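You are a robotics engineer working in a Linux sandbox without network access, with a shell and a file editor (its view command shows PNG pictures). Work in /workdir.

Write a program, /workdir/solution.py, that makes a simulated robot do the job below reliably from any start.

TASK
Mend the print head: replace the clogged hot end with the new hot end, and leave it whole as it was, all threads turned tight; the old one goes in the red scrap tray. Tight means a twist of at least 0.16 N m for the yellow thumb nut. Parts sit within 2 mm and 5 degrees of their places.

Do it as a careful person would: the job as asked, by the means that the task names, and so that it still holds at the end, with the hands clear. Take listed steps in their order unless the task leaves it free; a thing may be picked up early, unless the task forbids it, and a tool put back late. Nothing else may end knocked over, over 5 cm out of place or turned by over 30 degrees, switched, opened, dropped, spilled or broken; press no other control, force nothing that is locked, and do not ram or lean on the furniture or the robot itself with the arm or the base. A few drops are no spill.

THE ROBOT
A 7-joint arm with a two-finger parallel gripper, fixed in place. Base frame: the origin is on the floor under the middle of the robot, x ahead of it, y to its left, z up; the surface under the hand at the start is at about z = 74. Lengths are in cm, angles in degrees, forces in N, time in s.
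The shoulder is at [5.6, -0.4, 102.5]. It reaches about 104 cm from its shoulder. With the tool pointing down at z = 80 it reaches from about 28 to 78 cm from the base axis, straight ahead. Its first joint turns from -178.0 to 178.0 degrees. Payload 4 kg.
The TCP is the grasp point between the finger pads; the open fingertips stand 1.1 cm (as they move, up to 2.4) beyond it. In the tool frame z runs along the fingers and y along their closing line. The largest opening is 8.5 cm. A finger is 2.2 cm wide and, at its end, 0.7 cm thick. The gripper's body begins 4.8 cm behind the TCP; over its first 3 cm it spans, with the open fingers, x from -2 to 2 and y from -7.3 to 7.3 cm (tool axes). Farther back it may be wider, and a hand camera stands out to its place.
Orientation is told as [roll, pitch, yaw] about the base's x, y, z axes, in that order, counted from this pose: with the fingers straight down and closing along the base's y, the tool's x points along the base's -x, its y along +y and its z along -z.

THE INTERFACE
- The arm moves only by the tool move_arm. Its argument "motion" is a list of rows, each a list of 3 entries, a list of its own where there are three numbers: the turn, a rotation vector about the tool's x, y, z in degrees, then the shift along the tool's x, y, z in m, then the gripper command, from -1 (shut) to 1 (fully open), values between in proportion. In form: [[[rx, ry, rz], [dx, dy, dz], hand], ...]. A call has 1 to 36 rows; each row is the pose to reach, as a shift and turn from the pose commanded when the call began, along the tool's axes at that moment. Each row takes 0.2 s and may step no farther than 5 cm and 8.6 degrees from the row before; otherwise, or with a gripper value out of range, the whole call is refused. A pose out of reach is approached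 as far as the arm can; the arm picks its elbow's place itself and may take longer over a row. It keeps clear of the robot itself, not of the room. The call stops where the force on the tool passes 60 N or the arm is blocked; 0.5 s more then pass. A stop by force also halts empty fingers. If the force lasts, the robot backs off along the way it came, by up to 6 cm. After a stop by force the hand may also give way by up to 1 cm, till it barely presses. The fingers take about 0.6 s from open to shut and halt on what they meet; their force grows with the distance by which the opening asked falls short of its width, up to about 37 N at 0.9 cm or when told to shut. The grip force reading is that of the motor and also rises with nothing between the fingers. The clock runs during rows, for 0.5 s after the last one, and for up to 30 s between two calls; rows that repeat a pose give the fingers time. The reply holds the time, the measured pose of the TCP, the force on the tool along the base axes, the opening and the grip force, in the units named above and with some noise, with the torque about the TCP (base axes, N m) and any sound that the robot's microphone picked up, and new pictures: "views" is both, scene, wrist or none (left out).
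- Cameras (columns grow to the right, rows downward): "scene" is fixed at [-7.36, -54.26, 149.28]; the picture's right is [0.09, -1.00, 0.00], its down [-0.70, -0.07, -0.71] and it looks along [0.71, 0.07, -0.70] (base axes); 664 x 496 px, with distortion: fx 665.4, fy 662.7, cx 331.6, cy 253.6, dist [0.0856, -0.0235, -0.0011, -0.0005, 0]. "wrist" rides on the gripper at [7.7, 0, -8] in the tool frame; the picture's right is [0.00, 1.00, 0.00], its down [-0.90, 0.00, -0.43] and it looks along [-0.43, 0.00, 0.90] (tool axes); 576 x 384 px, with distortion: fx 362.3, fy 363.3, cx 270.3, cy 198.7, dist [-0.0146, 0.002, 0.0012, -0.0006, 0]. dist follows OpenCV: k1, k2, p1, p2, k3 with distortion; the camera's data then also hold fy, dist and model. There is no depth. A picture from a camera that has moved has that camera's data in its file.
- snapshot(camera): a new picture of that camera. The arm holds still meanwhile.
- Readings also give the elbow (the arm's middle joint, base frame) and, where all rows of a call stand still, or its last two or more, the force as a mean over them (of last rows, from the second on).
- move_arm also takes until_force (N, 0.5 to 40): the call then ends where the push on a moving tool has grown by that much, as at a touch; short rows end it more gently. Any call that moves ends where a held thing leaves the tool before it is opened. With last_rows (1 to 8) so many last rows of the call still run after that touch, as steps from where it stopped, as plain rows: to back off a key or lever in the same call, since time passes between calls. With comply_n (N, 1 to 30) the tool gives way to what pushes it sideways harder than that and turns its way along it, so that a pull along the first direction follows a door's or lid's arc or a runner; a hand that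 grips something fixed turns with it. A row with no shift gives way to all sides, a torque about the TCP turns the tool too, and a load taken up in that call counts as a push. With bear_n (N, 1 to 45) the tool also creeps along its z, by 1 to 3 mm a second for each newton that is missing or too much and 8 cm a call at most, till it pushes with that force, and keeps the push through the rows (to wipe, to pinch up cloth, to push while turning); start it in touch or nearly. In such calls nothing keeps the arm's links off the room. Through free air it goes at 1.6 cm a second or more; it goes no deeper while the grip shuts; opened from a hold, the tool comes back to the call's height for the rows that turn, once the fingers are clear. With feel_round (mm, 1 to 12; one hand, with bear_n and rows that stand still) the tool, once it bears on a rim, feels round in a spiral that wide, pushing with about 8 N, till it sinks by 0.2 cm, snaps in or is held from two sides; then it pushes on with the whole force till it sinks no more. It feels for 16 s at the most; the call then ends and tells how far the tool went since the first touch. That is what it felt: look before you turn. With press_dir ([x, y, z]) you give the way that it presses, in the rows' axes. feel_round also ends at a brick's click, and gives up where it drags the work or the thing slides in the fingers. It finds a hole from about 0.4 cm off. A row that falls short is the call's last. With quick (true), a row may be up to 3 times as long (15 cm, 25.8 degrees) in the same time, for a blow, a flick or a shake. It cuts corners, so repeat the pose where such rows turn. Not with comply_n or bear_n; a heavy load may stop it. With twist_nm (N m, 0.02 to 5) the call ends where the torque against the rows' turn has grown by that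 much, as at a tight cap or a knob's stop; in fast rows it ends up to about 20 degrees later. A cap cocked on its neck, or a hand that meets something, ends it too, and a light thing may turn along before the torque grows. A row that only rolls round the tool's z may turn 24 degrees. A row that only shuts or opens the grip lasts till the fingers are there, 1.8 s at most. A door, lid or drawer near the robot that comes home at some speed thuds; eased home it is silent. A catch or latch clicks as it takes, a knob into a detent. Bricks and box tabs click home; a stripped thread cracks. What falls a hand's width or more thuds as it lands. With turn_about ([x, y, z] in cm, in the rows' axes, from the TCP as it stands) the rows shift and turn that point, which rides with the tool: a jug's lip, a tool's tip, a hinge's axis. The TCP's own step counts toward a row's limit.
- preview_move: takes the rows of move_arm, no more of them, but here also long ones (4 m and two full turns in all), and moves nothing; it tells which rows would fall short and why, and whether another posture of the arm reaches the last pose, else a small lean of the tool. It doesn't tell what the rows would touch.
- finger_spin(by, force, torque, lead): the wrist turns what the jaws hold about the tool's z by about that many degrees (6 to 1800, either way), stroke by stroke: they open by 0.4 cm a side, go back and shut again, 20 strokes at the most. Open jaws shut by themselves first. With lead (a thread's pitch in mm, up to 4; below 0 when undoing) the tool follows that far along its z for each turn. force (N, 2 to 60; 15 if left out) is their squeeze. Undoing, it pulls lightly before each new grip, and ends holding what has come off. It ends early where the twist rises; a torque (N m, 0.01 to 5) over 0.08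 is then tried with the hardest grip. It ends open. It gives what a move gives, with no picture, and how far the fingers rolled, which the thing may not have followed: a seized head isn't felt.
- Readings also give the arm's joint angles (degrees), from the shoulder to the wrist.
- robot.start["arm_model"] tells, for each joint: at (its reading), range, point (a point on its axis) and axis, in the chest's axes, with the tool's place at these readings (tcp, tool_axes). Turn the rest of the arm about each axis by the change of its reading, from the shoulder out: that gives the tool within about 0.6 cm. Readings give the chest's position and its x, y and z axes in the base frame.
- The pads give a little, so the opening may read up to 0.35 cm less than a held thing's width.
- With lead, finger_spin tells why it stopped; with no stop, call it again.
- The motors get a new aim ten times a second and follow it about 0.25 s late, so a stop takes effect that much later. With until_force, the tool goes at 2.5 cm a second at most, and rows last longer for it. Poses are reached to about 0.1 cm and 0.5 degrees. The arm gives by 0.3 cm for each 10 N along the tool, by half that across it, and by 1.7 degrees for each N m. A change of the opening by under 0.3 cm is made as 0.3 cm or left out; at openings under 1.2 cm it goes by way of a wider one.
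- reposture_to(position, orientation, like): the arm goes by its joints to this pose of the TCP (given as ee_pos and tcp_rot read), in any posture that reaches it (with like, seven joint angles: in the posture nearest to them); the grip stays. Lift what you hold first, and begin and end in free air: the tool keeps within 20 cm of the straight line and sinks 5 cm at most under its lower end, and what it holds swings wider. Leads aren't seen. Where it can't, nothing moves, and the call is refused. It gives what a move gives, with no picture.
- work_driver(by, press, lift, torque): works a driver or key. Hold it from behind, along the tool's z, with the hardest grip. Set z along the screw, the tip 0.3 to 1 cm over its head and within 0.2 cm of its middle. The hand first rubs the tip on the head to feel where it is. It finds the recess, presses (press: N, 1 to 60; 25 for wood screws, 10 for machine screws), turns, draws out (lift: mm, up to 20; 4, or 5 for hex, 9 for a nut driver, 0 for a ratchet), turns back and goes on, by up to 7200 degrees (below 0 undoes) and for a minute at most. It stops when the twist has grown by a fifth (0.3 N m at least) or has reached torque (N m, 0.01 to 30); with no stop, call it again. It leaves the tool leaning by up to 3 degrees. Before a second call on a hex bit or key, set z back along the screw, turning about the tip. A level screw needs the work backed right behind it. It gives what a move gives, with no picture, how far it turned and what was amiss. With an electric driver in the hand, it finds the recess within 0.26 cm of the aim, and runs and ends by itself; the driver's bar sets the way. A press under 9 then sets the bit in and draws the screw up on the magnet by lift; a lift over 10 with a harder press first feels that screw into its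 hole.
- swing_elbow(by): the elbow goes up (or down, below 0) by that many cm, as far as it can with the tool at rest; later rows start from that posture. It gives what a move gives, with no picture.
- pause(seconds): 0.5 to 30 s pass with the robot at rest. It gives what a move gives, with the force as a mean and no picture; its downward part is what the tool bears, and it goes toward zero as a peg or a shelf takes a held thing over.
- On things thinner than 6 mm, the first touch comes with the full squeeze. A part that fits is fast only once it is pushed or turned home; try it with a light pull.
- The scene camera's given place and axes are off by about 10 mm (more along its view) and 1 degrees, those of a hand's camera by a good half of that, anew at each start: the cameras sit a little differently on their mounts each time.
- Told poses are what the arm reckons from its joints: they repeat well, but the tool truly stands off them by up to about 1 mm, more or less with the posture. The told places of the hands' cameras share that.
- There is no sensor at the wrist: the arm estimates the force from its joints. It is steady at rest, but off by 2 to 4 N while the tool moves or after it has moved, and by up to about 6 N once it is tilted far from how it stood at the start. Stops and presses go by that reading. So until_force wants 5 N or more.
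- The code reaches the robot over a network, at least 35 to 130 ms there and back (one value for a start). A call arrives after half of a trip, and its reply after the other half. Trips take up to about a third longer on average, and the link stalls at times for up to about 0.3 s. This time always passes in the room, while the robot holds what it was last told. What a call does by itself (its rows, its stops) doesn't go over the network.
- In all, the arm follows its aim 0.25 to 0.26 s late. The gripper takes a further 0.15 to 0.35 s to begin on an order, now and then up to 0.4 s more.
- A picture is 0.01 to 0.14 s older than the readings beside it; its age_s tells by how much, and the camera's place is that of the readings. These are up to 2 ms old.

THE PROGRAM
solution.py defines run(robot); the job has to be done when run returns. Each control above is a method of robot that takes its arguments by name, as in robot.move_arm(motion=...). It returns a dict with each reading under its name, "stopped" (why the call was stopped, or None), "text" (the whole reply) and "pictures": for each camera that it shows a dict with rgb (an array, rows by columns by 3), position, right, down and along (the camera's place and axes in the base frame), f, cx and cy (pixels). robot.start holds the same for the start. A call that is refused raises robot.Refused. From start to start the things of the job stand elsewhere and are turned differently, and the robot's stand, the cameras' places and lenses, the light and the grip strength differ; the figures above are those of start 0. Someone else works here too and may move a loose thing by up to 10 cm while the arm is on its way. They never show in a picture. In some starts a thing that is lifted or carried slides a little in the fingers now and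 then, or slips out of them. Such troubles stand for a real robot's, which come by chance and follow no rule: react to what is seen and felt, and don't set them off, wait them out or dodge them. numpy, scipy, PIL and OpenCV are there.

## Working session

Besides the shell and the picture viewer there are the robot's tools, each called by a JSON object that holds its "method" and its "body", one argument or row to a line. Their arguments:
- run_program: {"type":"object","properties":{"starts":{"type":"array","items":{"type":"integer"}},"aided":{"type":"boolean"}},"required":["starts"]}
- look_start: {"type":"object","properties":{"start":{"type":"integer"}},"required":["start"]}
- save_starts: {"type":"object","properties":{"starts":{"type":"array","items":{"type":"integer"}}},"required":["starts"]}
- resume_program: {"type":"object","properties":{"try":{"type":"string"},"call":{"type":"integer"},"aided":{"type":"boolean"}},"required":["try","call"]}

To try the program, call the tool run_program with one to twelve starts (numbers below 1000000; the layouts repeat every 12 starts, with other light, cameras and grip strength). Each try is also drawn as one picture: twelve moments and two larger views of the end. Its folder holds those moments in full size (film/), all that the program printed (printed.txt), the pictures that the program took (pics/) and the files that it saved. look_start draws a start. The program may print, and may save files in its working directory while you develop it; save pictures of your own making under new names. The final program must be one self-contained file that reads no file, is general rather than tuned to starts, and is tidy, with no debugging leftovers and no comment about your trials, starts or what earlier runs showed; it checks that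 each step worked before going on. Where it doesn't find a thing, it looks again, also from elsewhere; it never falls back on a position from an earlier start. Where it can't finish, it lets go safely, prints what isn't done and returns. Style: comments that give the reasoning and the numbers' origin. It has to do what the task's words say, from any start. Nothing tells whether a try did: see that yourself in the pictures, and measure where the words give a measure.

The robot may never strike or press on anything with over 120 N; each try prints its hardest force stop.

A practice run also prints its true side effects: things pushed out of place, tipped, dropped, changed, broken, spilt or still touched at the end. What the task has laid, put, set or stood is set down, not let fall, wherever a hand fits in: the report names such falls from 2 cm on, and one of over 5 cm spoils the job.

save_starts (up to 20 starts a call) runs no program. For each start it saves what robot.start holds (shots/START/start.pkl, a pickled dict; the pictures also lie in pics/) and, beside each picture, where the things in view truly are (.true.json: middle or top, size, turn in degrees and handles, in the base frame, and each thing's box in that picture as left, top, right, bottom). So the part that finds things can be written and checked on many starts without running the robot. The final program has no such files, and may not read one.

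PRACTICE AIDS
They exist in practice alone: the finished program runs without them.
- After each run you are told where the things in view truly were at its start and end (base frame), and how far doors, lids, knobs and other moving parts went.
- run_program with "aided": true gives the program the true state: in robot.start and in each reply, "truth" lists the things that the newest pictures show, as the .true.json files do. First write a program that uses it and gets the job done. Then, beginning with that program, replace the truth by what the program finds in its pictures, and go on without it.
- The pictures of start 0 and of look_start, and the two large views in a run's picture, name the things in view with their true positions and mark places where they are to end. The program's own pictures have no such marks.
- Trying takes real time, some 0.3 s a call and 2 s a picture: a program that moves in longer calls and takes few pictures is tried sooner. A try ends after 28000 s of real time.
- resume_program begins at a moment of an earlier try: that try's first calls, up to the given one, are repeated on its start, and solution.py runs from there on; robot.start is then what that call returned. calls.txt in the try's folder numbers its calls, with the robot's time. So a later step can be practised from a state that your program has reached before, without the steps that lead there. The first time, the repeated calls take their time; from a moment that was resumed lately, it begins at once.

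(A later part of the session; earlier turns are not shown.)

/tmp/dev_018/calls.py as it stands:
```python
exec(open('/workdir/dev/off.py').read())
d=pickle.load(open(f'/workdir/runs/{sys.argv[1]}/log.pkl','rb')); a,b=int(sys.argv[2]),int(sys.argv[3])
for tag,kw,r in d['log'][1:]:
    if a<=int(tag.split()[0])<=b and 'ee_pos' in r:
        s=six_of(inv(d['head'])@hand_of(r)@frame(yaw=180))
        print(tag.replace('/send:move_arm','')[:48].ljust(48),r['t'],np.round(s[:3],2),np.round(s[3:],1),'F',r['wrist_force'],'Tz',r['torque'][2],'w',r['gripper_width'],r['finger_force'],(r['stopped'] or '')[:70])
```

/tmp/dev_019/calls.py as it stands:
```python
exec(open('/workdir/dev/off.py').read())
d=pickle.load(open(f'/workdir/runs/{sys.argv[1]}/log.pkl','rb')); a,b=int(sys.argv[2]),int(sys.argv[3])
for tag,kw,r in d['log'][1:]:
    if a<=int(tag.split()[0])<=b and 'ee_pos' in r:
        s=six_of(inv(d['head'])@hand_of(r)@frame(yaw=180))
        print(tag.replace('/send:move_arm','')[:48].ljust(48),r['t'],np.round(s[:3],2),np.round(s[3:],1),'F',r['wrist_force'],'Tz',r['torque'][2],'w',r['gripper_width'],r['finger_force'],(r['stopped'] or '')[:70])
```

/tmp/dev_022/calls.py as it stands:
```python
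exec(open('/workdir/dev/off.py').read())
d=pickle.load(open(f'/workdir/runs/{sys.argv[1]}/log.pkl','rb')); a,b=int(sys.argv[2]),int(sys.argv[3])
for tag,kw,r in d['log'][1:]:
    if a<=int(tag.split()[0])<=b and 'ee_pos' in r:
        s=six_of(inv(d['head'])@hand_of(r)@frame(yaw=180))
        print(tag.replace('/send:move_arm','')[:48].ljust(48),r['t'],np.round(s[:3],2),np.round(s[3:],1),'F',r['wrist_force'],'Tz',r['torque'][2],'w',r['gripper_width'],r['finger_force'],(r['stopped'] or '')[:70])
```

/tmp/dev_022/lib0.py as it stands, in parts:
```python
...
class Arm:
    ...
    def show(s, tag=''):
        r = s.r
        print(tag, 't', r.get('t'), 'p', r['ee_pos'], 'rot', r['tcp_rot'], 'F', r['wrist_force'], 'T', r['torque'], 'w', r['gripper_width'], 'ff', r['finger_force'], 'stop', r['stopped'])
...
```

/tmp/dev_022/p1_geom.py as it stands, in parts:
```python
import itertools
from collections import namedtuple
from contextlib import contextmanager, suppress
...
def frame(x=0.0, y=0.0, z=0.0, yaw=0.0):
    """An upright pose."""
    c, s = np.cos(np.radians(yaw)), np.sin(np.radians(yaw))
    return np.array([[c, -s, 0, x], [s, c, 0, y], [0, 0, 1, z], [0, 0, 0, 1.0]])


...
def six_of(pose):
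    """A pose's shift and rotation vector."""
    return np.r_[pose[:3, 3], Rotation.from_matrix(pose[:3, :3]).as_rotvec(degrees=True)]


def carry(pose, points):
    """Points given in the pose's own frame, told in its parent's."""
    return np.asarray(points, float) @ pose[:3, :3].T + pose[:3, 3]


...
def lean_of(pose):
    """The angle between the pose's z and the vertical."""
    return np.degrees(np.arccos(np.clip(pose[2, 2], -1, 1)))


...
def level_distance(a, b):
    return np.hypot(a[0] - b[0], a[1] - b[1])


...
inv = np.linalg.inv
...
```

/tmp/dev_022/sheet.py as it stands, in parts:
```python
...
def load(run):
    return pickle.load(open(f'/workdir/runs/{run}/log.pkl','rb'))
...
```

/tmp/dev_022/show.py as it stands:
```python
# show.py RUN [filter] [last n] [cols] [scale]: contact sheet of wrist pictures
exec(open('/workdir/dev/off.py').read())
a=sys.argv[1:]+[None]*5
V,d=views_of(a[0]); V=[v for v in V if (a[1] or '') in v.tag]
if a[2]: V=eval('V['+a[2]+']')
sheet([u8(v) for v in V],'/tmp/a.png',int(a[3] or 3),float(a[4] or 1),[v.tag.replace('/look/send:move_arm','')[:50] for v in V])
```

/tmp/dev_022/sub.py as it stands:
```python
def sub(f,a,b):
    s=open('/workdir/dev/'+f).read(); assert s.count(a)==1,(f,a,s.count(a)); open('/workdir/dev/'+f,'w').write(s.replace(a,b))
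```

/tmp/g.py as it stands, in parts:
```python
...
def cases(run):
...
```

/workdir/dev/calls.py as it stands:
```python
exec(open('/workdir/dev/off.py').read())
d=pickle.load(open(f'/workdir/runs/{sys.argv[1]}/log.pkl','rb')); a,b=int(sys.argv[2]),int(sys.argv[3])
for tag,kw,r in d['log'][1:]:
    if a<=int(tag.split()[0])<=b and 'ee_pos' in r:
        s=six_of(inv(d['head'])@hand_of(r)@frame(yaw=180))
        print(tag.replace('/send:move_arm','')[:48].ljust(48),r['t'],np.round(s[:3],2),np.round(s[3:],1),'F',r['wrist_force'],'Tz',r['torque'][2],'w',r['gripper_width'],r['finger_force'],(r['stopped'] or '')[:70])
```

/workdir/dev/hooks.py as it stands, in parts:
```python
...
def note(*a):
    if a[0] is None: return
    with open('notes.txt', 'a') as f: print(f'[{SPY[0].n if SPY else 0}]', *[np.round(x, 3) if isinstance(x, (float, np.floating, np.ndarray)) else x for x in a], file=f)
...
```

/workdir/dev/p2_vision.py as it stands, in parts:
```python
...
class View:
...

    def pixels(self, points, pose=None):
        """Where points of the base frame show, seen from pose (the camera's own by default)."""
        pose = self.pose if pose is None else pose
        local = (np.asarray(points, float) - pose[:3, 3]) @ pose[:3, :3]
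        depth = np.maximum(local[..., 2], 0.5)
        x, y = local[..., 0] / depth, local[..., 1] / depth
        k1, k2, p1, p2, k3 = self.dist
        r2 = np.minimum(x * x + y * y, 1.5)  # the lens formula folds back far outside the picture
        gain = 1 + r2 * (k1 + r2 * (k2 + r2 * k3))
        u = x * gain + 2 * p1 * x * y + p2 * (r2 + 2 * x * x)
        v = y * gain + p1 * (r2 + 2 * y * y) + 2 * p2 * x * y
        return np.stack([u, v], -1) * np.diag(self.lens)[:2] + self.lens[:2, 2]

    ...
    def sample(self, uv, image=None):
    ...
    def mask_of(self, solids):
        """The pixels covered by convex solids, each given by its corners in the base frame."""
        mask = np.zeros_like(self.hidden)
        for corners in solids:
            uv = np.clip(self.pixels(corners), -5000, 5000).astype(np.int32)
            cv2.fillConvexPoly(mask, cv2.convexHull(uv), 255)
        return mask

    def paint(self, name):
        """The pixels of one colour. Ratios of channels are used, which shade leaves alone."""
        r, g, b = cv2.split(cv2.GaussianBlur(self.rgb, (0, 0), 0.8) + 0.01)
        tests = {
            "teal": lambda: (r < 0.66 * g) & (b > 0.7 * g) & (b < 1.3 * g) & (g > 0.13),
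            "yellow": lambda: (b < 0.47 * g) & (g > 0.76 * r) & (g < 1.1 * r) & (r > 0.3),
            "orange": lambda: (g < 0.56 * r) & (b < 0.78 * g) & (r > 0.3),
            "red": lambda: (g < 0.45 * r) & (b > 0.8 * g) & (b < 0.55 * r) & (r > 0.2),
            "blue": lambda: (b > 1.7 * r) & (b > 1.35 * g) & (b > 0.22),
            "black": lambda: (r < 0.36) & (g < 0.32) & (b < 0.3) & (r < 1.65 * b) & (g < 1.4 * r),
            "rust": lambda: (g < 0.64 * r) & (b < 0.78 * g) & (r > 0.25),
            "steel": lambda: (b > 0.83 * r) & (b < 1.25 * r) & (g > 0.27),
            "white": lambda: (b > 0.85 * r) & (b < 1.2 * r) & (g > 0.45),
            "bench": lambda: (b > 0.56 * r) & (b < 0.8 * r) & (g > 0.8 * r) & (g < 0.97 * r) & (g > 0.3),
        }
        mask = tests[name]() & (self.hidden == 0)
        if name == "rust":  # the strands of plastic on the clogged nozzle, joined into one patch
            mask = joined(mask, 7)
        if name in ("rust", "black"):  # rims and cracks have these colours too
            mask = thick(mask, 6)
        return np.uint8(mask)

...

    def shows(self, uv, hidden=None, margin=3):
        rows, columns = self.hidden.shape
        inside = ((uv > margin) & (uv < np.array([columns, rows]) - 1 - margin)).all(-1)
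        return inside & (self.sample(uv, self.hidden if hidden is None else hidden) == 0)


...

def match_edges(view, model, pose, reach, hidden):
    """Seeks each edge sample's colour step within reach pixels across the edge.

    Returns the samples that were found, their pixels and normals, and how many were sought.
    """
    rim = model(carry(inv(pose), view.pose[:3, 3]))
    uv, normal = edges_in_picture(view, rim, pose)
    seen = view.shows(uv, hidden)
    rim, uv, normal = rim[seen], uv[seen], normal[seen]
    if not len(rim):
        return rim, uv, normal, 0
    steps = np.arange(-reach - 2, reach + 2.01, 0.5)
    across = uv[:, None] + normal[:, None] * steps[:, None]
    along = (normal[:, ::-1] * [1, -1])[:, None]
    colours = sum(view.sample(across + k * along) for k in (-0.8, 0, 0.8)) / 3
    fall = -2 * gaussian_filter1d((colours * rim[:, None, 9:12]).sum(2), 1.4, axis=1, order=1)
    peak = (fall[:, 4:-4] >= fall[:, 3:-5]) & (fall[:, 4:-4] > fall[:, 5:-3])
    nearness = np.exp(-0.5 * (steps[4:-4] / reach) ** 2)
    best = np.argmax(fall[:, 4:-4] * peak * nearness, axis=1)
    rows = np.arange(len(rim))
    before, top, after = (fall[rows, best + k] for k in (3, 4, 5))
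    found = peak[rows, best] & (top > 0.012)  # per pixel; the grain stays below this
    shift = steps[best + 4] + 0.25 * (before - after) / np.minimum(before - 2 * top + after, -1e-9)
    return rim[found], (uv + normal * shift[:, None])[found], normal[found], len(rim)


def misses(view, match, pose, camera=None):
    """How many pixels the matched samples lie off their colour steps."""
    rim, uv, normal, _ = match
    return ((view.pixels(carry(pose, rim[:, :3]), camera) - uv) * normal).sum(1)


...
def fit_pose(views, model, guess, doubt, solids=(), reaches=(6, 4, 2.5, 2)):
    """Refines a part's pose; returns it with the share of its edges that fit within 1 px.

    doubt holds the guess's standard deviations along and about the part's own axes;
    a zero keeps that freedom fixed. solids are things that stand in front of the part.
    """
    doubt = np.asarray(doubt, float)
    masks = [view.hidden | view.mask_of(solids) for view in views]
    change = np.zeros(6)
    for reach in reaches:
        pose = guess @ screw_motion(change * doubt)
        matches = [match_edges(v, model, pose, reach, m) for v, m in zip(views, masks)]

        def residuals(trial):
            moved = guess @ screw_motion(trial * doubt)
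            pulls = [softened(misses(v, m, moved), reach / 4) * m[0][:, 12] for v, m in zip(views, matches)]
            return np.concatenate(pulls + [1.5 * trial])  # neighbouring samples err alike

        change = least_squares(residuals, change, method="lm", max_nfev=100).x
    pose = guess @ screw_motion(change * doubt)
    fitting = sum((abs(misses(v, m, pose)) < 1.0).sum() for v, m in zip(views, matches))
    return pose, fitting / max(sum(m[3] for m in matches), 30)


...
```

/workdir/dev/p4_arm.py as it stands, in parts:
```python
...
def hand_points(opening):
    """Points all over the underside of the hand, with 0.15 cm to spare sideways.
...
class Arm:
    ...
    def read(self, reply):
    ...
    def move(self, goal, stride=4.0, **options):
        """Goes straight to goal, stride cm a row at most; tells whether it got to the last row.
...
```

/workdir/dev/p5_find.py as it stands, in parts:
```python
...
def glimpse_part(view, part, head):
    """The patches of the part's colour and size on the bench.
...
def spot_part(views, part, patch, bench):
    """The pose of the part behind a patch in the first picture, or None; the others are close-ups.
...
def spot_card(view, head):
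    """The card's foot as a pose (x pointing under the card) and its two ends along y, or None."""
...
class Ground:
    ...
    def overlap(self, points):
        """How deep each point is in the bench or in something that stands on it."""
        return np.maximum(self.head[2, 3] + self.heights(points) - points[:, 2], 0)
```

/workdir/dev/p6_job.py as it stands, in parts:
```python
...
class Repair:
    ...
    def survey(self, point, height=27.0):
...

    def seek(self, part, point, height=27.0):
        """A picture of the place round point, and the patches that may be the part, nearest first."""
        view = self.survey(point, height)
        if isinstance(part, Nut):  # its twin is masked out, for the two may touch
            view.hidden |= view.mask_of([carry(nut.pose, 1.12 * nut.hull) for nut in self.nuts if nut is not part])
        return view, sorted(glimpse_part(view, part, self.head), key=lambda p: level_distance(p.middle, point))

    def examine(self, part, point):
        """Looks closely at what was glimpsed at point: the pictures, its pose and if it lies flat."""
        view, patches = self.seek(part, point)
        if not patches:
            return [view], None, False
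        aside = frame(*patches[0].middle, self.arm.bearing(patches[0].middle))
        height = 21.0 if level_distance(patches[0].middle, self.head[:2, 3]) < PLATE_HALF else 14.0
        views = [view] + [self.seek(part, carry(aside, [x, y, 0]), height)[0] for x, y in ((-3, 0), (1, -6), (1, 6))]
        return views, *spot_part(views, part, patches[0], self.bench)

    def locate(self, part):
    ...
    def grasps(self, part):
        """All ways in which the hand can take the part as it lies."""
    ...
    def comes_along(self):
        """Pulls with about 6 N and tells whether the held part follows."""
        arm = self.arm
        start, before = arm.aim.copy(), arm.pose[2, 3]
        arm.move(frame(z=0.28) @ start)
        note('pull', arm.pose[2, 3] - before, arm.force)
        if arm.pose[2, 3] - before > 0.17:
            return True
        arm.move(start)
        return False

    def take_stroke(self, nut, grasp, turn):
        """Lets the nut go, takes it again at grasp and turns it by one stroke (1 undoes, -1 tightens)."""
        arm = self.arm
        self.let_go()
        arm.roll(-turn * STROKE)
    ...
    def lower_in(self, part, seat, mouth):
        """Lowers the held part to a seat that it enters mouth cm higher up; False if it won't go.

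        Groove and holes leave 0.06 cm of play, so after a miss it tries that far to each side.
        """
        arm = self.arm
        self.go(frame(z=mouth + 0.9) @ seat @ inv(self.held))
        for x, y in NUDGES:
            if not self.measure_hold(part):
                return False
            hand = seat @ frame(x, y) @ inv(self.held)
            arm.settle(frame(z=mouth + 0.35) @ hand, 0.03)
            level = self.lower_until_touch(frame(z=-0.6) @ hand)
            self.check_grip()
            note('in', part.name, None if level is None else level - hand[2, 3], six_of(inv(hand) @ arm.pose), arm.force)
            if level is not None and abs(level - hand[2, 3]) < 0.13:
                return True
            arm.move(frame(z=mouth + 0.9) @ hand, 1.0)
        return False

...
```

```bash
cd /workdir; python3 - <<'E'
import glob,re,numpy as np
P=[]
for f in sorted(glob.glob('runs/01[5-9]*/notes.txt')+glob.glob('runs/02*/notes.txt')):
    L=open(f).read().split('\n')
    for i,l in enumerate(L):
        m=re.match(r'\[(\d+)\] pull (-?[\d.]+) \[(.*)\]',l)
        if m: P.append((float(m.group(2)),float(m.group(3).split()[2]),f.split('/')[1],m.group(1),L[i+1][:60]))
d=np.array([p[0] for p in P]); print(len(d))
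h,e=np.histogram(d,np.arange(-.1,.42,.02))
for a,b in zip(e,h):
    s=[p[1] for p in P if a<=p[0]<a+.02]
    print(round(a,2),b, (np.round(np.percentile(s,[0,50,100]),1) if s else ''))
for p in P:
    if .115<p[0]<.19: print(p)
E
grep -n "pull" runs/023_start14/notes.txt | tail -12
```

```text
1097
-0.1 0 
-0.08 0 
-0.06 1 [-0.6 -0.6 -0.6]
-0.04 2 [-0.6 -0.4 -0.1]
-0.02 853 [-11.   -4.3   1.4]
0.0 92 [-7.7 -4.3 -0.3]
0.02 7 [-5.8 -2.9 -0.7]
0.04 0 
0.06 1 [-1.1 -1.1 -1.1]
0.08 0 
0.1 4 [-2.1  0.3  0.6]
0.12 1 
0.14 2 [-1.7 -0.5  0.7]
0.16 6 [-1.3 -0.2  0.9]
0.18 11 [-1.6 -1.   0.3]
0.2 8 [-0.6  0.6  2.3]
0.22 12 [-2.3 -0.9  1.4]
0.24 9 [-2.  -0.4  1.3]
0.26 10 [-2.2 -0.5  1.4]
0.28 22 [-2.1 -0.6  1.7]
0.3 16 [-1.6 -0.3  0.6]
0.32 18 [-2.1 -0.5  0.4]
0.34 14 [-2.5 -1.   0.6]
0.36 4 [-0.2  0.   1.1]
0.38 3 [-1.4 -0.2 -0.1]
(0.16, 0.7, '018_start3', '90', '[96] stroke 9 2.24 [-0.7  0.1  3. ] 105.6')
(0.17, 0.1, '018_start3', '97', '[100] hold thumb nut 0.885 [ 0.023  0.001 -0.086 -0.032 -0.6')
(0.17, -1.3, '018_start9', '83', '[86] hold thumb nut 0.811 [-0.073  0.013 -0.009 -0.021  0.19')
(0.12, 0.6, '019_start3', '177', '[184] pull 0.24 [-0.8 -0.9  0. ]')
(0.17, -1.2, '019_start9', '94', '[102] set down near thumb nut -0.24')
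(0.18, 0.0, '020_start10', '96', '[101] SOUND heard: thud')
(0.18, -0.5, '021_start8', '98', '[103] SOUND heard: thud')
(0.12, -2.1, '022_start11', '1001', '[1008] pull 0.41 [ 0.5  1.6 -1.5]')
(0.18, 0.9, '022_start3', '92', '[97] SOUND heard: thud')
(0.16, -1.7, '022_start9', '193', '[200] pull 0.19 [-0.4  0.  -1.6]')
(0.12, 0.3, '023_start14', '238', '[240] SOUND heard: thud, thud, thud, thud')
(0.14, 1.5, '023_start22', '1050', '[1057] pull -0.01 [ 1.3 -2.3  1.4]')
14:[93] pull 0.2 [ 0.1 -1.8 -1.3]
20:[124] pull 0.19 [-0.6 -0.5 -0.3]
27:[161] pull 0.0 [-0.4 -0.6 -2.2]
28:[168] pull 0.0 [-0.7 -1.1 -4.9]
29:[175] pull 0.0 [ 0.4 -0.6 -3.6]
30:[182] pull 0.0 [ 1.3 -1.9 -4.5]
31:[189] pull 0.0 [-0.1 -1.1 -3.4]
32:[196] pull 0.0 [ 0.1 -1.3 -4.1]
33:[203] pull 0.01 [ 1.  -2.1 -3.9]
34:[210] pull 0.0 [ 0.8 -2.3 -4.4]
35:[217] pull 0.32 [-0.9 -0.1 -1.1]
41:[238] pull 0.12 [ 0.3 -0.3  0.3]
```

```bash
cd /workdir; grep -A3 -B5 '^\[1050\] pull' runs/023_start22/notes.txt | cut -c1-130; echo; grep -A3 -B4 '^\[1001\] pull' runs/022_start11/notes.txt | cut -c1-130; echo; grep -A3 -B3 -E 'pull 0\.0[5-9]|pull 0\.1 |pull 0\.10|pull 0\.11' runs/01[5-9]*/notes.txt runs/02*/notes.txt | cut -c1-130
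```

```text
[1025] SLIPPED far thumb nut [ 1.979 -1.992 10.436]
[1030] on head far thumb nut 0.943 [-0.009  0.009  0.528  0.     0.    -1.899]
[1035] spot far thumb nut (-12, 0) 0 0.0 0.0
[1037] on head far thumb nut 0.943 [-0.004  0.009  0.509  0.     0.    -1.959]
[1042] down None [ 0.    -0.058 -0.029 -0.1    0.1   -0.117]
[1050] pull 0.14 [ 0.6 -2.1  1.5]
[1057] pull -0.01 [ 1.3 -2.3  1.4]
[1064] pull 0.0 [ 1.6 -3.   0.6]
[1071] pull 0.0 [-0.6 -0.5 -2.3]

[986] on head near thumb nut 0.956 [ -0.006   0.007   0.456   0.      0.    -13.717]
[990] spot near thumb nut (-12, 0) 0 0.0 0.0
[992] on head near thumb nut 0.957 [ -0.01    0.022   0.512   0.      0.    -13.178]
[997] down None [-0.011 -0.032  0.039 -0.2    0.    -0.04 ]
[1001] pull 0.12 [ 0.2 -0.4 -2.1]
[1008] pull 0.41 [ 0.5  1.6 -1.5]
[1016] set down near thumb nut 0.07
[1033] flat near thumb nut 0.884 -0.002 0.3

runs/018_start1/notes.txt-[242] CHECKPOINT layer2 t 441.1
runs/018_start1/notes.txt-[246] tray 10.91 13.875
runs/018_start1/notes.txt-[250] on head clogged hot end 0.86 [-0.008 -0.001 -0.01   0.    -0.163  0.09 ]
runs/018_start1/notes.txt:[255] pull 0.08 [-3.2 -0.1 -1.1] None
runs/018_start1/notes.txt-[257] hold clogged hot end 0.879 [-0.025  0.014  0.033 -0.     0.122 -0.222] [-0.054  0.005  0.017  0.1 
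runs/018_start1/notes.txt-[262] set down clogged hot end 0.043
runs/018_start1/notes.txt-[264] CHECKPOINT old t 474.6
--
runs/018_start3/notes.txt-[239] CHECKPOINT layer2 t 461.9
runs/018_start3/notes.txt-[243] tray 13.827 10.869
runs/018_start3/notes.txt-[249] on head clogged hot end 0.865 [ 0.023 -0.    -0.015 -0.    -0.065 -0.062]
runs/018_start3/notes.txt:[260] pull 0.11 [ 0.  -0.4  0.3] None
runs/018_start3/notes.txt-[262] hold clogged hot end 0.677 [0.047 0.001 0.008 0.001 0.325 0.557] [ 0.055 -0.027 -0.018  0.2    0.1
runs/018_start3/notes.txt-[267] set down clogged hot end 0.028
runs/018_start3/notes.txt-[269] CHECKPOINT old t 500.2
```

```bash
cd /workdir; grep -A9 -B2 '^\[1071\] pull' runs/023_start22/notes.txt | cut -c1-130; python3 dev/calls.py 023_start22 1040 1075 | sed 's/put_in\/take_off\/lift_off\///' | cut -c1-170
```

```text
[1057] pull -0.01 [ 1.3 -2.3  1.4]
[1064] pull 0.0 [ 1.6 -3.   0.6]
[1071] pull 0.0 [-0.6 -0.5 -2.3]
[1078] pull 0.28 [ 0.8 -1.1 -1. ]
[1086] set down far thumb nut 0.29
[1103] flat far thumb nut 0.837 0.043 0.4
[1103] located far thumb nut True [-12.032   0.008   0.      0.      0.      0.316] 0.0
[1103] grasp far thumb nut (np.float64(0.0), array([ 0.,  0.,  0.,  0.,  0., -0.]), 3.59, 0, 0) 78
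[1107] last look 1.0 [ 0.004 -0.     0.     0.     0.    -0.032]
[1111] down None [ 0.016  0.01  -0.01   0.3   -0.1    0.04 ]
[1118] hold far thumb nut 0.943 [-0.02  -0.015 -0.     0.     0.006 -0.085] [-0.018 -0.004 -0.031 -0.2    0.106 -0.125]
[1126] in far thumb nut -0.04 [ 0.022 -0.028 -0.041 -0.1   -0.107  0.107] [-0.1 -1.2  3.2]
1040 go/travel/travel/g 1565.2 [ 2.04 -2.03 12.43] [   0.2   -0.1 -137.1] F [-1.2, -0.2, 3.7] Tz 0.09 w 3.56 0.1 
1041 close_round/settle 1566.0 [ 2.01 -2.02 12.38] [   0.    -0.1 -137.1] F [-1.7, -0.8, 0.4] Tz 0.13 w 3.56 0.1 
1042 close_round/lower_ 1567.8 [ 2.04 -2.04 10.01] [  -0.1   -0.2 -137.1] F [-2.6, -0.3, 3.2] Tz 0.2 w 3.56 0.1 
1043 close_round/settle 1568.6 [ 2.04 -2.04 10.03] [   0.    -0.1 -137.1] F [-2.0, -0.9, 2.9] Tz 0.23 w 3.56 0.1 
1044 close_round/settle 1569.4 [ 2.05 -2.04 10.43] [   0.    -0.1 -137.1] F [-1.4, -0.4, 1.2] Tz 0.13 w 3.56 0.2 
1045 close_round/settle 1570.2 [ 1.96 -2.   10.05] [   0.    -0.1 -137.1] F [-2.0, -0.7, 0.5] Tz 0.16 w 3.56 0.0 
1046 close_round/settle 1571.0 [ 2.   -2.   10.42] [   0.    -0.1 -137.1] F [0.1, -1.2, -1.1] Tz 0.07 w 3.56 0.0 
1047 close_round/settle 1571.8 [ 2.01 -1.98 10.01] [  -0.1   -0.2 -137.1] F [0.8, -1.0, 2.5] Tz 0.1 w 3.56 0.0 
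1048 close_round/grip   1573.0 [ 1.99 -1.95 10.05] [  -0.    -0.  -137.1] F [-0.4, 0.6, 3.0] Tz 0.11 w 2.24 33.9 
1049 unscrew/roll       1578.3 [ 2.01 -2.01 10.04] [ -0.1   0.2 133.2] F [-4.5, -2.9, 0.1] Tz 0.05 w 2.29 33.3 
1050 unscrew/comes_alon 1579.8 [ 2.03 -1.96 10.18] [ -0.2   0.9 133.1] F [0.6, -2.1, 1.5] Tz 0.07 w 2.29 33.7 
1051 unscrew/comes_alon 1580.6 [ 2.01 -2.03 10.07] [ -0.1   0.2 133.1] F [2.6, -0.6, 4.1] Tz 0.09 w 2.29 33.7 
1052 unscrew/take_strok 1582.8 [ 2.01 -2.02 10.07] [ -0.1   0.2 133.1] F [-1.6, 0.7, 0.6] Tz 0.03 w 3.56 0.1 
1053 unscrew/take_strok 1588.0 [ 2.02 -2.   10.08] [   0.1    0.2 -137.1] F [0.1, -1.7, 0.4] Tz -0.03 w 3.56 0.0 
1054 unscrew/take_strok 1588.8 [ 2.02 -2.   10.08] [   0.1    0.2 -136.8] F [0.1, -1.7, 0.3] Tz -0.03 w 3.56 0.0 
1055 unscrew/take_strok 1590.0 [ 2.   -1.98 10.06] [   0.1    0.2 -136.8] F [-1.1, -1.5, 0.8] Tz 0.02 w 2.29 19.5 
1056 unscrew/take_strok 1595.9 [ 2.01 -2.02 10.13] [ -0.1   0.2 133.1] F [0.0, 0.3, 1.0] Tz 0.0 w 2.29 19.3 
1057 unscrew/comes_alon 1597.5 [ 1.99 -2.01 10.12] [ -0.1   0.1 133. ] F [1.3, -2.3, 1.4] Tz 0.17 w 2.24 19.0 
1058 unscrew/comes_alon 1598.3 [ 1.99 -2.01 10.13] [ -0.2   0.2 133. ] F [0.4, -2.2, 4.6] Tz 0.19 w 2.24 18.4 
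1059 unscrew/take_strok 1600.7 [ 2.1  -2.02 10.43] [ -0.1   0.3 133.1] F [-1.1, 0.1, 1.7] Tz 0.08 w 3.48 0.0 
1060 unscrew/take_strok 1605.9 [ 2.03 -1.95 10.14] [  -0.2   -0.2 -137. ] F [-0.6, -0.1, 1.1] Tz 0.13 w 3.48 0.1 
1061 unscrew/take_strok 1606.7 [ 2.03 -1.98 10.14] [  -0.1   -0.  -136.9] F [-0.6, -0.4, 1.0] Tz 0.15 w 3.48 0.0 
1062 unscrew/take_strok 1607.9 [ 2.02 -1.96 10.15] [  -0.1   -0.  -137. ] F [-1.6, -0.4, 0.5] Tz 0.16 w 2.24 19.9 
1063 unscrew/take_strok 1613.6 [ 2.   -2.   10.18] [  0.2   0.1 133.2] F [-3.6, -0.3, 0.7] Tz 0.07 w 2.24 17.8 
1064 unscrew/comes_alon 1615.2 [ 1.98 -1.98 10.18] [  0.1   0.1 133.1] F [1.6, -3.0, 0.6] Tz 0.08 w 2.24 17.6 
1065 unscrew/comes_alon 1616.0 [ 1.98 -1.98 10.18] [ -0.1   0.2 133.1] F [1.6, -2.9, 3.4] Tz 0.11 w 2.24 17.5 
1066 unscrew/take_strok 1618.5 [ 2.07 -2.01 10.48] [ -0.1   0.2 133.1] F [-1.4, -1.9, -0.9] Tz 0.03 w 3.48 0.1 
1067 unscrew/take_strok 1623.8 [ 2.03 -2.01 10.16] [  -0.     0.1 -137.1] F [-2.2, -2.2, 0.3] Tz 0.11 w 3.48 0.0 
1068 unscrew/take_strok 1624.6 [ 2.05 -2.01 10.21] [  -0.     0.1 -136.9] F [-2.2, -2.2, 0.3] Tz 0.11 w 3.48 0.1 
1069 unscrew/take_strok 1625.8 [ 2.01 -1.97 10.21] [  -0.1    0.2 -136.9] F [-1.3, -2.4, 0.3] Tz 0.14 w 2.24 20.2 
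1070 unscrew/take_strok 1630.9 [ 1.99 -2.02 10.25] [  0.2   0.1 132.9] F [-1.9, -1.3, 1.6] Tz 0.07 w 2.29 15.7 
1071 unscrew/comes_alon 1631.7 [ 1.99 -2.02 10.25] [  0.1   0.1 133. ] F [-0.6, -0.5, -2.3] Tz 0.11 w 2.24 19.7 
1072 unscrew/comes_alon 1632.5 [ 2.01 -2.02 10.25] [  0.1   0.1 132.9] F [-1.4, -0.8, 2.5] Tz 0.14 w 2.24 18.9 
1073 unscrew/take_strok 1633.7 [ 2.01 -2.02 10.25] [  0.1   0.1 132.9] F [-1.3, -0.8, 2.6] Tz 0.14 w 3.48 0.1 
1074 unscrew/take_strok 1638.8 [ 1.97 -1.97 10.22] [  -0.1   -0.  -137.2] F [0.2, 0.1, 0.2] Tz 0.09 w 3.48 0.1 
1075 unscrew/take_strok 1639.6 [ 2.01 -1.97 10.26] [  -0.   -0. -137.] F [0.3, -0.1, 0.1] Tz 0.07 w 3.48 0.0 
```

```bash
cd /workdir; cat > /tmp/h4.py <<'E'
exec(open('/tmp/g.py').read())
for jb,V,n,views,part,old,flat in cases('023_start13'):
    if n==1022: break
C=pickle.load(open('runs/023_start13/check.pkl','rb')); c=C[sorted(C,key=lambda k:C[k]['n'])[-1]]
for p,q,m in zip(jb.parts,c['poses'],c['mounted']): p.pose,p.mounted=q,m
jb.cards,jb.tray=c['cards'],c['tray']
print([ (p.name,p.mounted) for p in jb.parts])
for v in V:
    if 'survey' in v.tag and c['n']<int(v.tag.split()[0] if v.tag[0].isdigit() else 0)<=1022:
        k=spot_card(v,jb.head)
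        if k: jb.cards=jb.cards[-5:]+[k]
print([(np.round(six_of(inv(jb.head)@k[0])[[0,1,5]],1),round(k[1]),round(k[2])) for k in jb.cards])
for v in views: v.hidden|=v.mask_of([carry(nut.pose,1.12*nut.hull) for nut in jb.nuts if nut is not part])
part.pose=old
G=list(jb.grasps(part)); print(len(G))
ground=jb.ground(views,[carry(part.pose,part.hull)])
for g in G:
    o=ground.overlap(carry(g.hand,hand_points(g.opening))); print(round(lean_of(g.hand)),g.opening,np.round(o.max(),1),np.round(o.sum(),1), np.round(hand_points(g.opening)[o.argmax()],1))
E
python3 /tmp/h4.py | tail -30
```

```text
[('near thumb nut', False), ('far thumb nut', False), ('fan grille', True), ('cooling fan', True), ('fan shroud', True), ('clogged hot end', False), ('new hot end', True)]
[(array([17.9,  1.6,  5. ]), 6, 21), (array([18. ,  1.9,  6. ]), -23, 7), (array([18.4,  1.6,  5. ]), -21, -11), (array([18.1,  1.6,  5. ]), -20, 3), (array([18.1,  1.9,  6. ]), -13, 3), (array([17.8,  1.6,  5. ]), 8, 20)]
12
50 3.59 2.1 21.6 [ 1.3 -2.8 -0.7]
50 2.99 2.2 27.7 [ 1.3 -2.9 -0.7]
0 3.59 3.0 47.8 [ 1.3 -2.7 -2.3]
0 2.99 3.0 54.8 [ 1.3 -2.4 -2.3]
45 3.59 4.1 75.0 [ 1.3 -2.7 -2.3]
45 2.99 3.9 68.0 [ 1.3 -2.4 -2.3]
40 3.59 3.1 28.5 [-1.3  2.5 -2.3]
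40 2.99 3.1 37.5 [-1.3  2.4 -2.3]
0 3.59 3.0 47.8 [-1.3  2.7 -2.3]
0 2.99 3.0 54.8 [-1.3  2.4 -2.3]
45 3.59 4.1 75.0 [-1.3  2.7 -2.3]
45 2.99 3.9 68.0 [-1.3  2.4 -2.3]
```

```bash
cd /workdir; python3 - <<'E'
import sys; sys.path.insert(0,'dev')
from sub import sub
sub('p6_job.py','''        """Pulls with about 6 N and tells whether the held part follows."""
        arm = self.arm
        start, before = arm.aim.copy(), arm.pose[2, 3]
        arm.move(frame(z=0.28) @ start)
        note('pull', arm.pose[2, 3] - before, arm.force)
        if arm.pose[2, 3] - before > 0.17:
            return True
        arm.move(start)
        return False
''','''        """Pulls with about 6 N and tells whether the held part follows.

        The joints' friction may swallow most of so short a step, so if it stirs, a second one decides.
        """
        arm = self.arm
        start, before = arm.aim.copy(), arm.pose[2, 3]
        for pull, least in ((0.28, 0.05), (0.55, 0.3)):
            arm.move(frame(z=pull) @ start)
            note('pull', arm.pose[2, 3] - before, arm.force, pull)
            if arm.pose[2, 3] - before < least:
                arm.move(start)
                return False
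        return True
''')
sub('p6_job.py','''    def seek(self, part, point, height=27.0):
        """A picture of the place round point, and the patches that may be the part, nearest first."""
        view = self.survey(point, height)
        if isinstance(part, Nut):  # its twin is masked out, for the two may touch
            view.hidden |= view.mask_of([carry(nut.pose, 1.12 * nut.hull) for nut in self.nuts if nut is not part])
        return view, sorted(glimpse_part(view, part, self.head), key=lambda p: level_distance(p.middle, point))
''','''    def without_twin(self, view, part):
        """The picture with the other nut masked out if a nut is sought, for the two may touch."""
        twins = [nut for nut in self.nuts if isinstance(part, Nut) and nut is not part]
        return view.without([carry(nut.pose, 1.12 * nut.hull) for nut in twins])

    def seek(self, part, point):
        """A picture of the place round point, and the patches that may be the part, nearest first."""
        view = self.survey(point)
        patches = glimpse_part(self.without_twin(view, part), part, self.head)
        return view, sorted(patches, key=lambda patch: level_distance(patch.middle, point))
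''')
sub('p6_job.py','''        views = [view] + [self.seek(part, carry(aside, [x, y, 0]), height)[0] for x, y in ((-3, 0), (1, -6), (1, 6))]
        return views, *spot_part(views, part, patches[0], self.bench)
''','''        views = [view] + [self.survey(carry(aside, [x, y, 0]), height) for x, y in ((-3, 0), (1, -6), (1, 6))]
        return views, *spot_part([self.without_twin(v, part) for v in views], part, patches[0], self.bench)
''')
sub('p2_vision.py','''    def paint(self, name):
''','''    def without(self, solids):
        """The same picture with these solids masked out."""
        other = copy.copy(self)
        other.hidden = self.hidden | self.mask_of(solids)
        return other

    def paint(self, name):
''')
sub('p1_geom.py','import itertools\n','import copy\nimport itertools\n')
E
grep -n "solids" dev/p*.py
python3 - <<'E'
import glob,re,numpy as np
from collections import defaultdict
D=defaultdict(list)
np.set_printoptions(suppress=True,precision=2,linewidth=150)
for f in sorted(glob.glob('/workdir/runs/019*/notes.txt')+glob.glob('/workdir/runs/02[1-3]*/notes.txt')):
    L=open(f).read().split('\n')
    for i,l in enumerate(L):
        m=re.match(r'\[(\d+)\] (hold|on head) (.*?) ([\d.]+) \[',l)
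        if m: D[m.group(2),m.group(3).replace('near ','').replace('far ','')].append(float(m.group(4)))
        m=re.match(r'\[(\d+)\] last look ([\d.]+)',l)
        if m: D['last',''].append(float(m.group(2)))
        m=re.match(r'\[(\d+)\] in (.*?) (-?[\d.]+|None) ',l)
        if m: D['in',m.group(2).replace('near ','').replace('far ','')].append(float(m.group(3).replace('None','-9')))
for k in sorted(D):
    v=np.sort(D[k])
    if k[0]=='in': print(k,len(v),v[:3],v[v>0.07])
    else: print(k,len(v),'between',v[(v>.35)&(v<.8)],'low',(v<=.35).sum())
E
grep -h spin /workdir/runs/019*/notes.txt /workdir/runs/02[1-3]*/notes.txt | sed 's/^\[[0-9]*\] //; s/[0-9.]* [0-9]*$//' | cut -c1-90| sort | uniq -c | sort -rn | head
```

```text
dev/p2_vision.py:93:    def mask_of(self, solids):
dev/p2_vision.py:94:        """The pixels covered by convex solids, each given by its corners in the base frame."""
dev/p2_vision.py:96:        for corners in solids:
dev/p2_vision.py:101:    def without(self, solids):
dev/p2_vision.py:102:        """The same picture with these solids masked out."""
dev/p2_vision.py:104:        other.hidden = self.hidden | self.mask_of(solids)
dev/p2_vision.py:232:def fit_pose(views, model, guess, doubt, solids=(), reaches=(6, 4, 2.5, 2)):
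dev/p2_vision.py:236:    a zero keeps that freedom fixed. solids are things that stand in front of the part.
dev/p2_vision.py:239:    masks = [view.hidden | view.mask_of(solids) for view in views]
dev/p2_vision.py:256:def search_pose(view, model, guesses, span, step, solids=()):
dev/p2_vision.py:261:    hidden = view.hidden | view.mask_of(solids)
dev/p5_find.py:297:    blocks are upright boxes in the head's frame; spared are solids that are to be overlooked.
('hold', 'cooling fan') 24 between [] low 0
('hold', 'fan grille') 20 between [] low 0
('hold', 'fan shroud') 27 between [] low 2
('hold', 'new hot end') 45 between [0.67] low 0
('hold', 'thumb nut') 53 between [0.56 0.62 0.62 0.68 0.68 0.68 0.7  0.76 0.77 0.79] low 0
('in', 'cooling fan') 22 [-0.04 -0.03 -0.01] []
('in', 'fan grille') 19 [-0.01 -0.01 -0.01] []
('in', 'fan shroud') 23 [-0.03  0.    0.01] []
('in', 'new hot end') 44 [-0.09 -0.04 -0.04] [0.26]
('in', 'thumb nut') 48 [-0.26 -0.24 -0.24] [0.12 0.13]
('last', '') 336 between [0.44 0.44 0.44 0.5  0.54 0.55 0.65 0.66 0.66 0.67 0.67 0.67 0.69 0.7  0.71 0.72 0.72 0.74 0.74 0.74 0.74 0.74 0.74 0.74 0.75 0.76 0.76 0.76 0.76
 0.78 0.78 0.78 0.79 0.79 0.79] low 5
('on head', 'clogged hot end') 69 between [0.4  0.64 0.75 0.75 0.77 0.79] low 35
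('on head', 'cooling fan') 154 between [0.35 0.35 0.37 0.37] low 84
('on head', 'fan grille') 155 between [0.38 0.4  0.42 0.47 0.51 0.52] low 84
('on head', 'fan shroud') 156 between [] low 96
('on head', 'new hot end') 108 between [0.36 0.77] low 45
('on head', 'thumb nut') 331 between [] low 192
     43 STOP ['put_in', 'screw_on', 'spin_tight'] the twist at the wrist rose to the torque asked 
     42 spin 0.3 the twist at the wrist rose to the torque asked for 
      2 spin 0.3 None 
      1 spin 0.24 the twist at the wrist rose to the torque asked for 
```

```bash
cd /workdir/runs; F="019*/notes.txt 02[1-3]*/notes.txt"; grep -E -B1 -A2 '\] in .*nut (-0\.[12]|0\.1)' $F | grep -v '^--' | sed 's/notes.txt.//; s/  */ /g' | cut -c1-150; echo; grep -E -B2 'last look 0\.([0-4]|5)' $F | grep -v '^--' | grep -v grasp | sed 's/notes.txt.//; s/  */ /g' | cut -c1-130; echo;  grep -E -A3 'spin 0.3 None' $F | sed 's/notes.txt.//; s/  */ /g' | cut -c1-150
```

```text
022_start5/[1441] hold near thumb nut 0.558 [-0.146 -0.045 0.005 0. 0.019 0.101] [-0.059 -0.006 0.015 0.4 0.218 0.255]
022_start5/[1445] in near thumb nut -0.245 [ 0.152 0.016 -0.235 0.3 -0.12 -0.148] [ 1.4 -4.1 2.9]
022_start5/[1447] hold near thumb nut 0.679 [-0.011 -0.003 0.005 0. 0.027 0.168] [-0.07 -0.009 0.019 0.401 0.244 0.422]
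022_start5/[1459] in near thumb nut -0.26 [ 0.171 0.014 -0.25 0.1 -0.146 -0.08 ] [ 2.3 -1.6 1.7]
022_start5/[1461] hold near thumb nut 0.755 [-0.01 0.007 0.005 -0. 0.029 0.175] [-0.08 -0.001 0.024 0.401 0.273 0.597]
022_start5/[1474] in near thumb nut 0.115 [ 0.03 -0.052 0.125 0.002 0.124 -0.207] [-3.3 -0.8 4. ]
022_start5/[1479] pull 0.28 [-3.5 -2.4 -0.5]
022_start5/[1485] hold near thumb nut 0.698 [ 0.009 -0.012 0.005 0. 0.028 0.082] [-0.071 -0.014 0.029 0.401 0.3 0.679]
022_start5/[1489] in near thumb nut -0.231 [ 0.178 0.015 -0.23 -0.099 -0.103 -0.123] [ 1.3 -2.9 3.4]
022_start5/[1491] hold near thumb nut 0.679 [-0.003 -0.005 0.005 0. 0.026 0.095] [-0.074 -0.019 0.033 0.401 0.326 0.774]
022_start5/[1503] in near thumb nut -0.236 [ 0.154 0.036 -0.236 0.001 -0.329 -0.027] [ 2.3 -2.7 3.4]
022_start5/[1505] hold near thumb nut 0.774 [-0.018 0.01 0.005 0. 0.031 0.092] [-0.092 -0.01 0.039 0.401 0.357 0.866]
022_start5/[1517] in near thumb nut 0.129 [-0.006 0.054 0.129 -0.099 0.14 0.062] [-4.1 -0.4 1.3]
022_start5/[1522] pull 0.0 [ 3.2 -2.8 -11. ]
022_start5/[1557] STOP ['put_in', 'screw_on', 'spin_tight'] the twist at the wrist rose to the torque asked for

019_start3/[451] located cooling fan True [-16.967 -10.069 0. 0. 0. -0.039] 0.0
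019_start3/[455] last look 0.118 [-0.072 0.02 0. 0. 0. -0.559]
021_start10/[703] spot clogged hot end (-27, 4) 0 30.0 -90.0
021_start10/[707] last look 0.443 [0.004 0.037 0. 0. 0. 0.127]
021_start10/[729] spot clogged hot end (-27, 4) 0 30.0 -90.0
021_start10/[733] last look 0.5 [ 0.08 0.018 0. 0. 0. -0.048]
021_start4/[830] located fan shroud True [-29.029 0.027 0. 0. 0. 0.166] 0.0
021_start4/[834] last look 0.024 [ 0.085 -0.01 0. 0. 0. -0.182]
022_start14/[836] located fan shroud True [-12.048 13.993 0. 0. 0. 0.137] 0.0
022_start14/[840] last look 0.008 [ 0. -0.018 0. 0. 0. 0.067]
022_start5/[669] spot clogged hot end (-22, -10) 0 0.0 -90.0
022_start5/[673] last look 0.549 [ 0.027 -0.012 0. 0. 0. 0.052]
022_start6/[433] spot clogged hot end (-22, 10) 0 0.0 -0.0
022_start6/[437] last look 0.443 [ 0.011 -0.006 0. 0. 0. 0.177]
022_start6/[452] spot clogged hot end (-22, 10) 0 0.0 -0.0
022_start6/[456] last look 0.443 [ 0.012 -0.037 0. 0. 0. 0.143]
022_start7/[815] located fan shroud True [-20.874 17.996 0. -0. -0. -90.487] 0.0
022_start7/[819] last look 0.0 [0. 0. 0. 0. 0. 0.]
022_start8/[774] spot new hot end (-16, -12) 0 0.0 -0.0
022_start8/[778] last look 0.54 [ 0.09 -0.059 0. 0. 0. -0.048]
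023_start17/[626] located fan grille True [-10.405 6.994 0. 0. 0. 0.762] 0.0
023_start17/[630] last look 0.0 [0. 0. 0. 0. 0. 0.]

022_start3/[1463] spin 0.3 None 720.0 5
022_start3/[1466] spin 0.3 None 720.0 6
022_start3/[1471] STOP ['put_in', 'screw_on', 'spin_tight'] the twist at the wrist rose to the torque asked for
022_start3/[1471] spin 0.24 the twist at the wrist rose to the torque asked for 21.0 2
022_start3/[1476] on head far thumb nut 0.957 [ 0.002 0.005 0.077 0. 0. -8.579]
```

```bash
cd /workdir; python3 - <<'E'
import sys; sys.path.insert(0,'dev')
from sub import sub
sub('p2_vision.py','''def fit_pose(views, model, guess, doubt, solids=(), reaches=(6, 4, 2.5, 2)):''','''def fit_pose(views, model, guess, doubt, reaches=(4, 3, 2)):''')
sub('p2_vision.py','''    a zero keeps that freedom fixed. solids are things that stand in front of the part.
''','''    a zero keeps that freedom fixed. In each round the edges are sought within the next reach.
''')
sub('p2_vision.py','''    masks = [view.hidden | view.mask_of(solids) for view in views]
''','')
sub('p2_vision.py','[match_edges(v, model, pose, reach, m) for v, m in zip(views, masks)]','[match_edges(view, model, pose, reach) for view in views]')
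sub('p2_vision.py','def match_edges(view, model, pose, reach, hidden):','def match_edges(view, model, pose, reach):')
sub('p2_vision.py','''    seen = view.shows(uv, hidden)
    rim, uv''','''    seen = view.shows(uv)
    rim, uv''')
sub('p2_vision.py','span, step, solids=()):','span, step):')
sub('p2_vision.py','''    hidden = view.hidden | view.mask_of(solids)
    grid''','''    grid''')
sub('p2_vision.py','        seen = view.shows(uv, hidden)\n','        seen = view.shows(uv)\n')
sub('p2_vision.py','def shows(self, uv, hidden=None, margin=3):','def shows(self, uv, margin=3):')
sub('p2_vision.py','self.sample(uv, self.hidden if hidden is None else hidden) == 0','self.sample(uv, self.hidden) == 0')
sub('p2_vision.py','def misses(view, match, pose, camera=None):','def misses(view, match, pose):')
sub('p2_vision.py','view.pixels(carry(pose, rim[:, :3]), camera) - uv','view.pixels(carry(pose, rim[:, :3])) - uv')
sub('p2_vision.py','''    def pixels(self, points, pose=None):
        """Where points of the base frame show, seen from pose (the camera's own by default)."""
        pose = self.pose if pose is None else pose
        local = (np.asarray(points, float) - pose[:3, 3]) @ pose[:3, :3]
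''','''    def pixels(self, points):
        """Where points of the base frame show."""
        local = (np.asarray(points, float) - self.pose[:3, 3]) @ self.pose[:3, :3]
''')
sub('p6_job.py','''            if level is not None and abs(level - hand[2, 3]) < 0.13:
                return True
            arm.move(frame(z=mouth + 0.9) @ hand, 1.0)
''','''            early = -np.inf if level is None else level - hand[2, 3]
            if abs(early) < 0.13:
                return True
            arm.move(frame(z=mouth + 0.9) @ hand, 1.0)
            if early < 0:  # it has slid up between the fingers
                break
''')
E
grep -n "fit_pose(" dev/p*.py | cut -c1-200; grep -E "^\[(5[0-9][0-9]|6[0-9][0-9]|70[0-9])\]" runs/023_start21/notes.txt | grep -v "lean " | cut -c1-120 | head -24; python3 dev/show.py 023_start21 scrap_old/fetch/locate/examine 0:4 4 0.85
```

```text
dev/p2_vision.py:231:def fit_pose(views, model, guess, doubt, reaches=(4, 3, 2)):
dev/p5_find.py:45:        pose, share = fit_pose([view], whole_head_edges, guess, [0.3, 0.3, 0.6, 1.5, 1.5, 2], reaches=(4, 3, 2))
dev/p5_find.py:172:        pose, share = fit_pose(views, part.model, guess, [0.4, 0.4, 0.4, 0, 8, 6], reaches=(6, 4, 3, 2))
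dev/p5_find.py:214:        pose, share = fit_pose(views, part.model, pose, [0.3, 0.3, 0.3, 0, 0, 4], reaches=(4, 3, 2))
dev/p5_find.py:227:        pose, share = fit_pose(views, part.model, pose, [0.4, 0.4, 0.4, 10, 10, 5], reaches=(6, 4, 3, 2))
dev/p6_job.py:97:            seen, _ = fit_pose([view], whole_head_edges, seen, [1, 1, 1, 5, 5, 5], reaches=(2, 2))
dev/p6_job.py:305:            pose, share = fit_pose(views, part.model, guess, part.seat_doubt, reaches=(4, 3, 2))
dev/p6_job.py:393:            seen, share = fit_pose([arm.look()], part.model, part.pose, [0.2, 0.2, 0, 0, 0, 2])
dev/p6_job.py:543:        pose, share = fit_pose([view], part.model, view.hand @ self.held, part.hold_doubt)
[500] down None [ 0.001  0.004  0.019  0.252 -0.001 -0.175]
[509] set down fan shroud -0.008
[531] flat fan shroud 1.0 -0.03 1.05
[531] located fan shroud True [-21.076  -0.075   0.      0.      0.    -89.944] 0.0
[531] take off the fan shroud
[531] CHECKPOINT s5 t 793.7
[537] tray 10.884 13.889
[541] on head clogged hot end 1.0 [ 0.019  0.011 -0.045 -0.     0.022 -0.07 ]
[552] down None [-0.093 -0.005  0.026 -0.1   -0.     0.322]
[560] INJECTED clogged hot end ['travel', 'travel', 'go', 'set_down']
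[560] SLIPPED clogged hot end [ 2.625 22.636 13.536]
[564] tray 10.901 13.882
[588] flat clogged hot end 0.288 -0.335 1.1
[588] leaning 0.27
[615] flat clogged hot end 0.267 0.336 1.0
[615] leaning 0.323
[656] flat clogged hot end 0.335 0.419 1.1
[656] leaning 0.315
[679] flat clogged hot end 0.314 0.475 1.1
[679] leaning 0.343
[709] tray 10.889 13.896
[709] lay the clogged hot end in the scrap tray
[709] CHECKPOINT s6 t 1065.7
```

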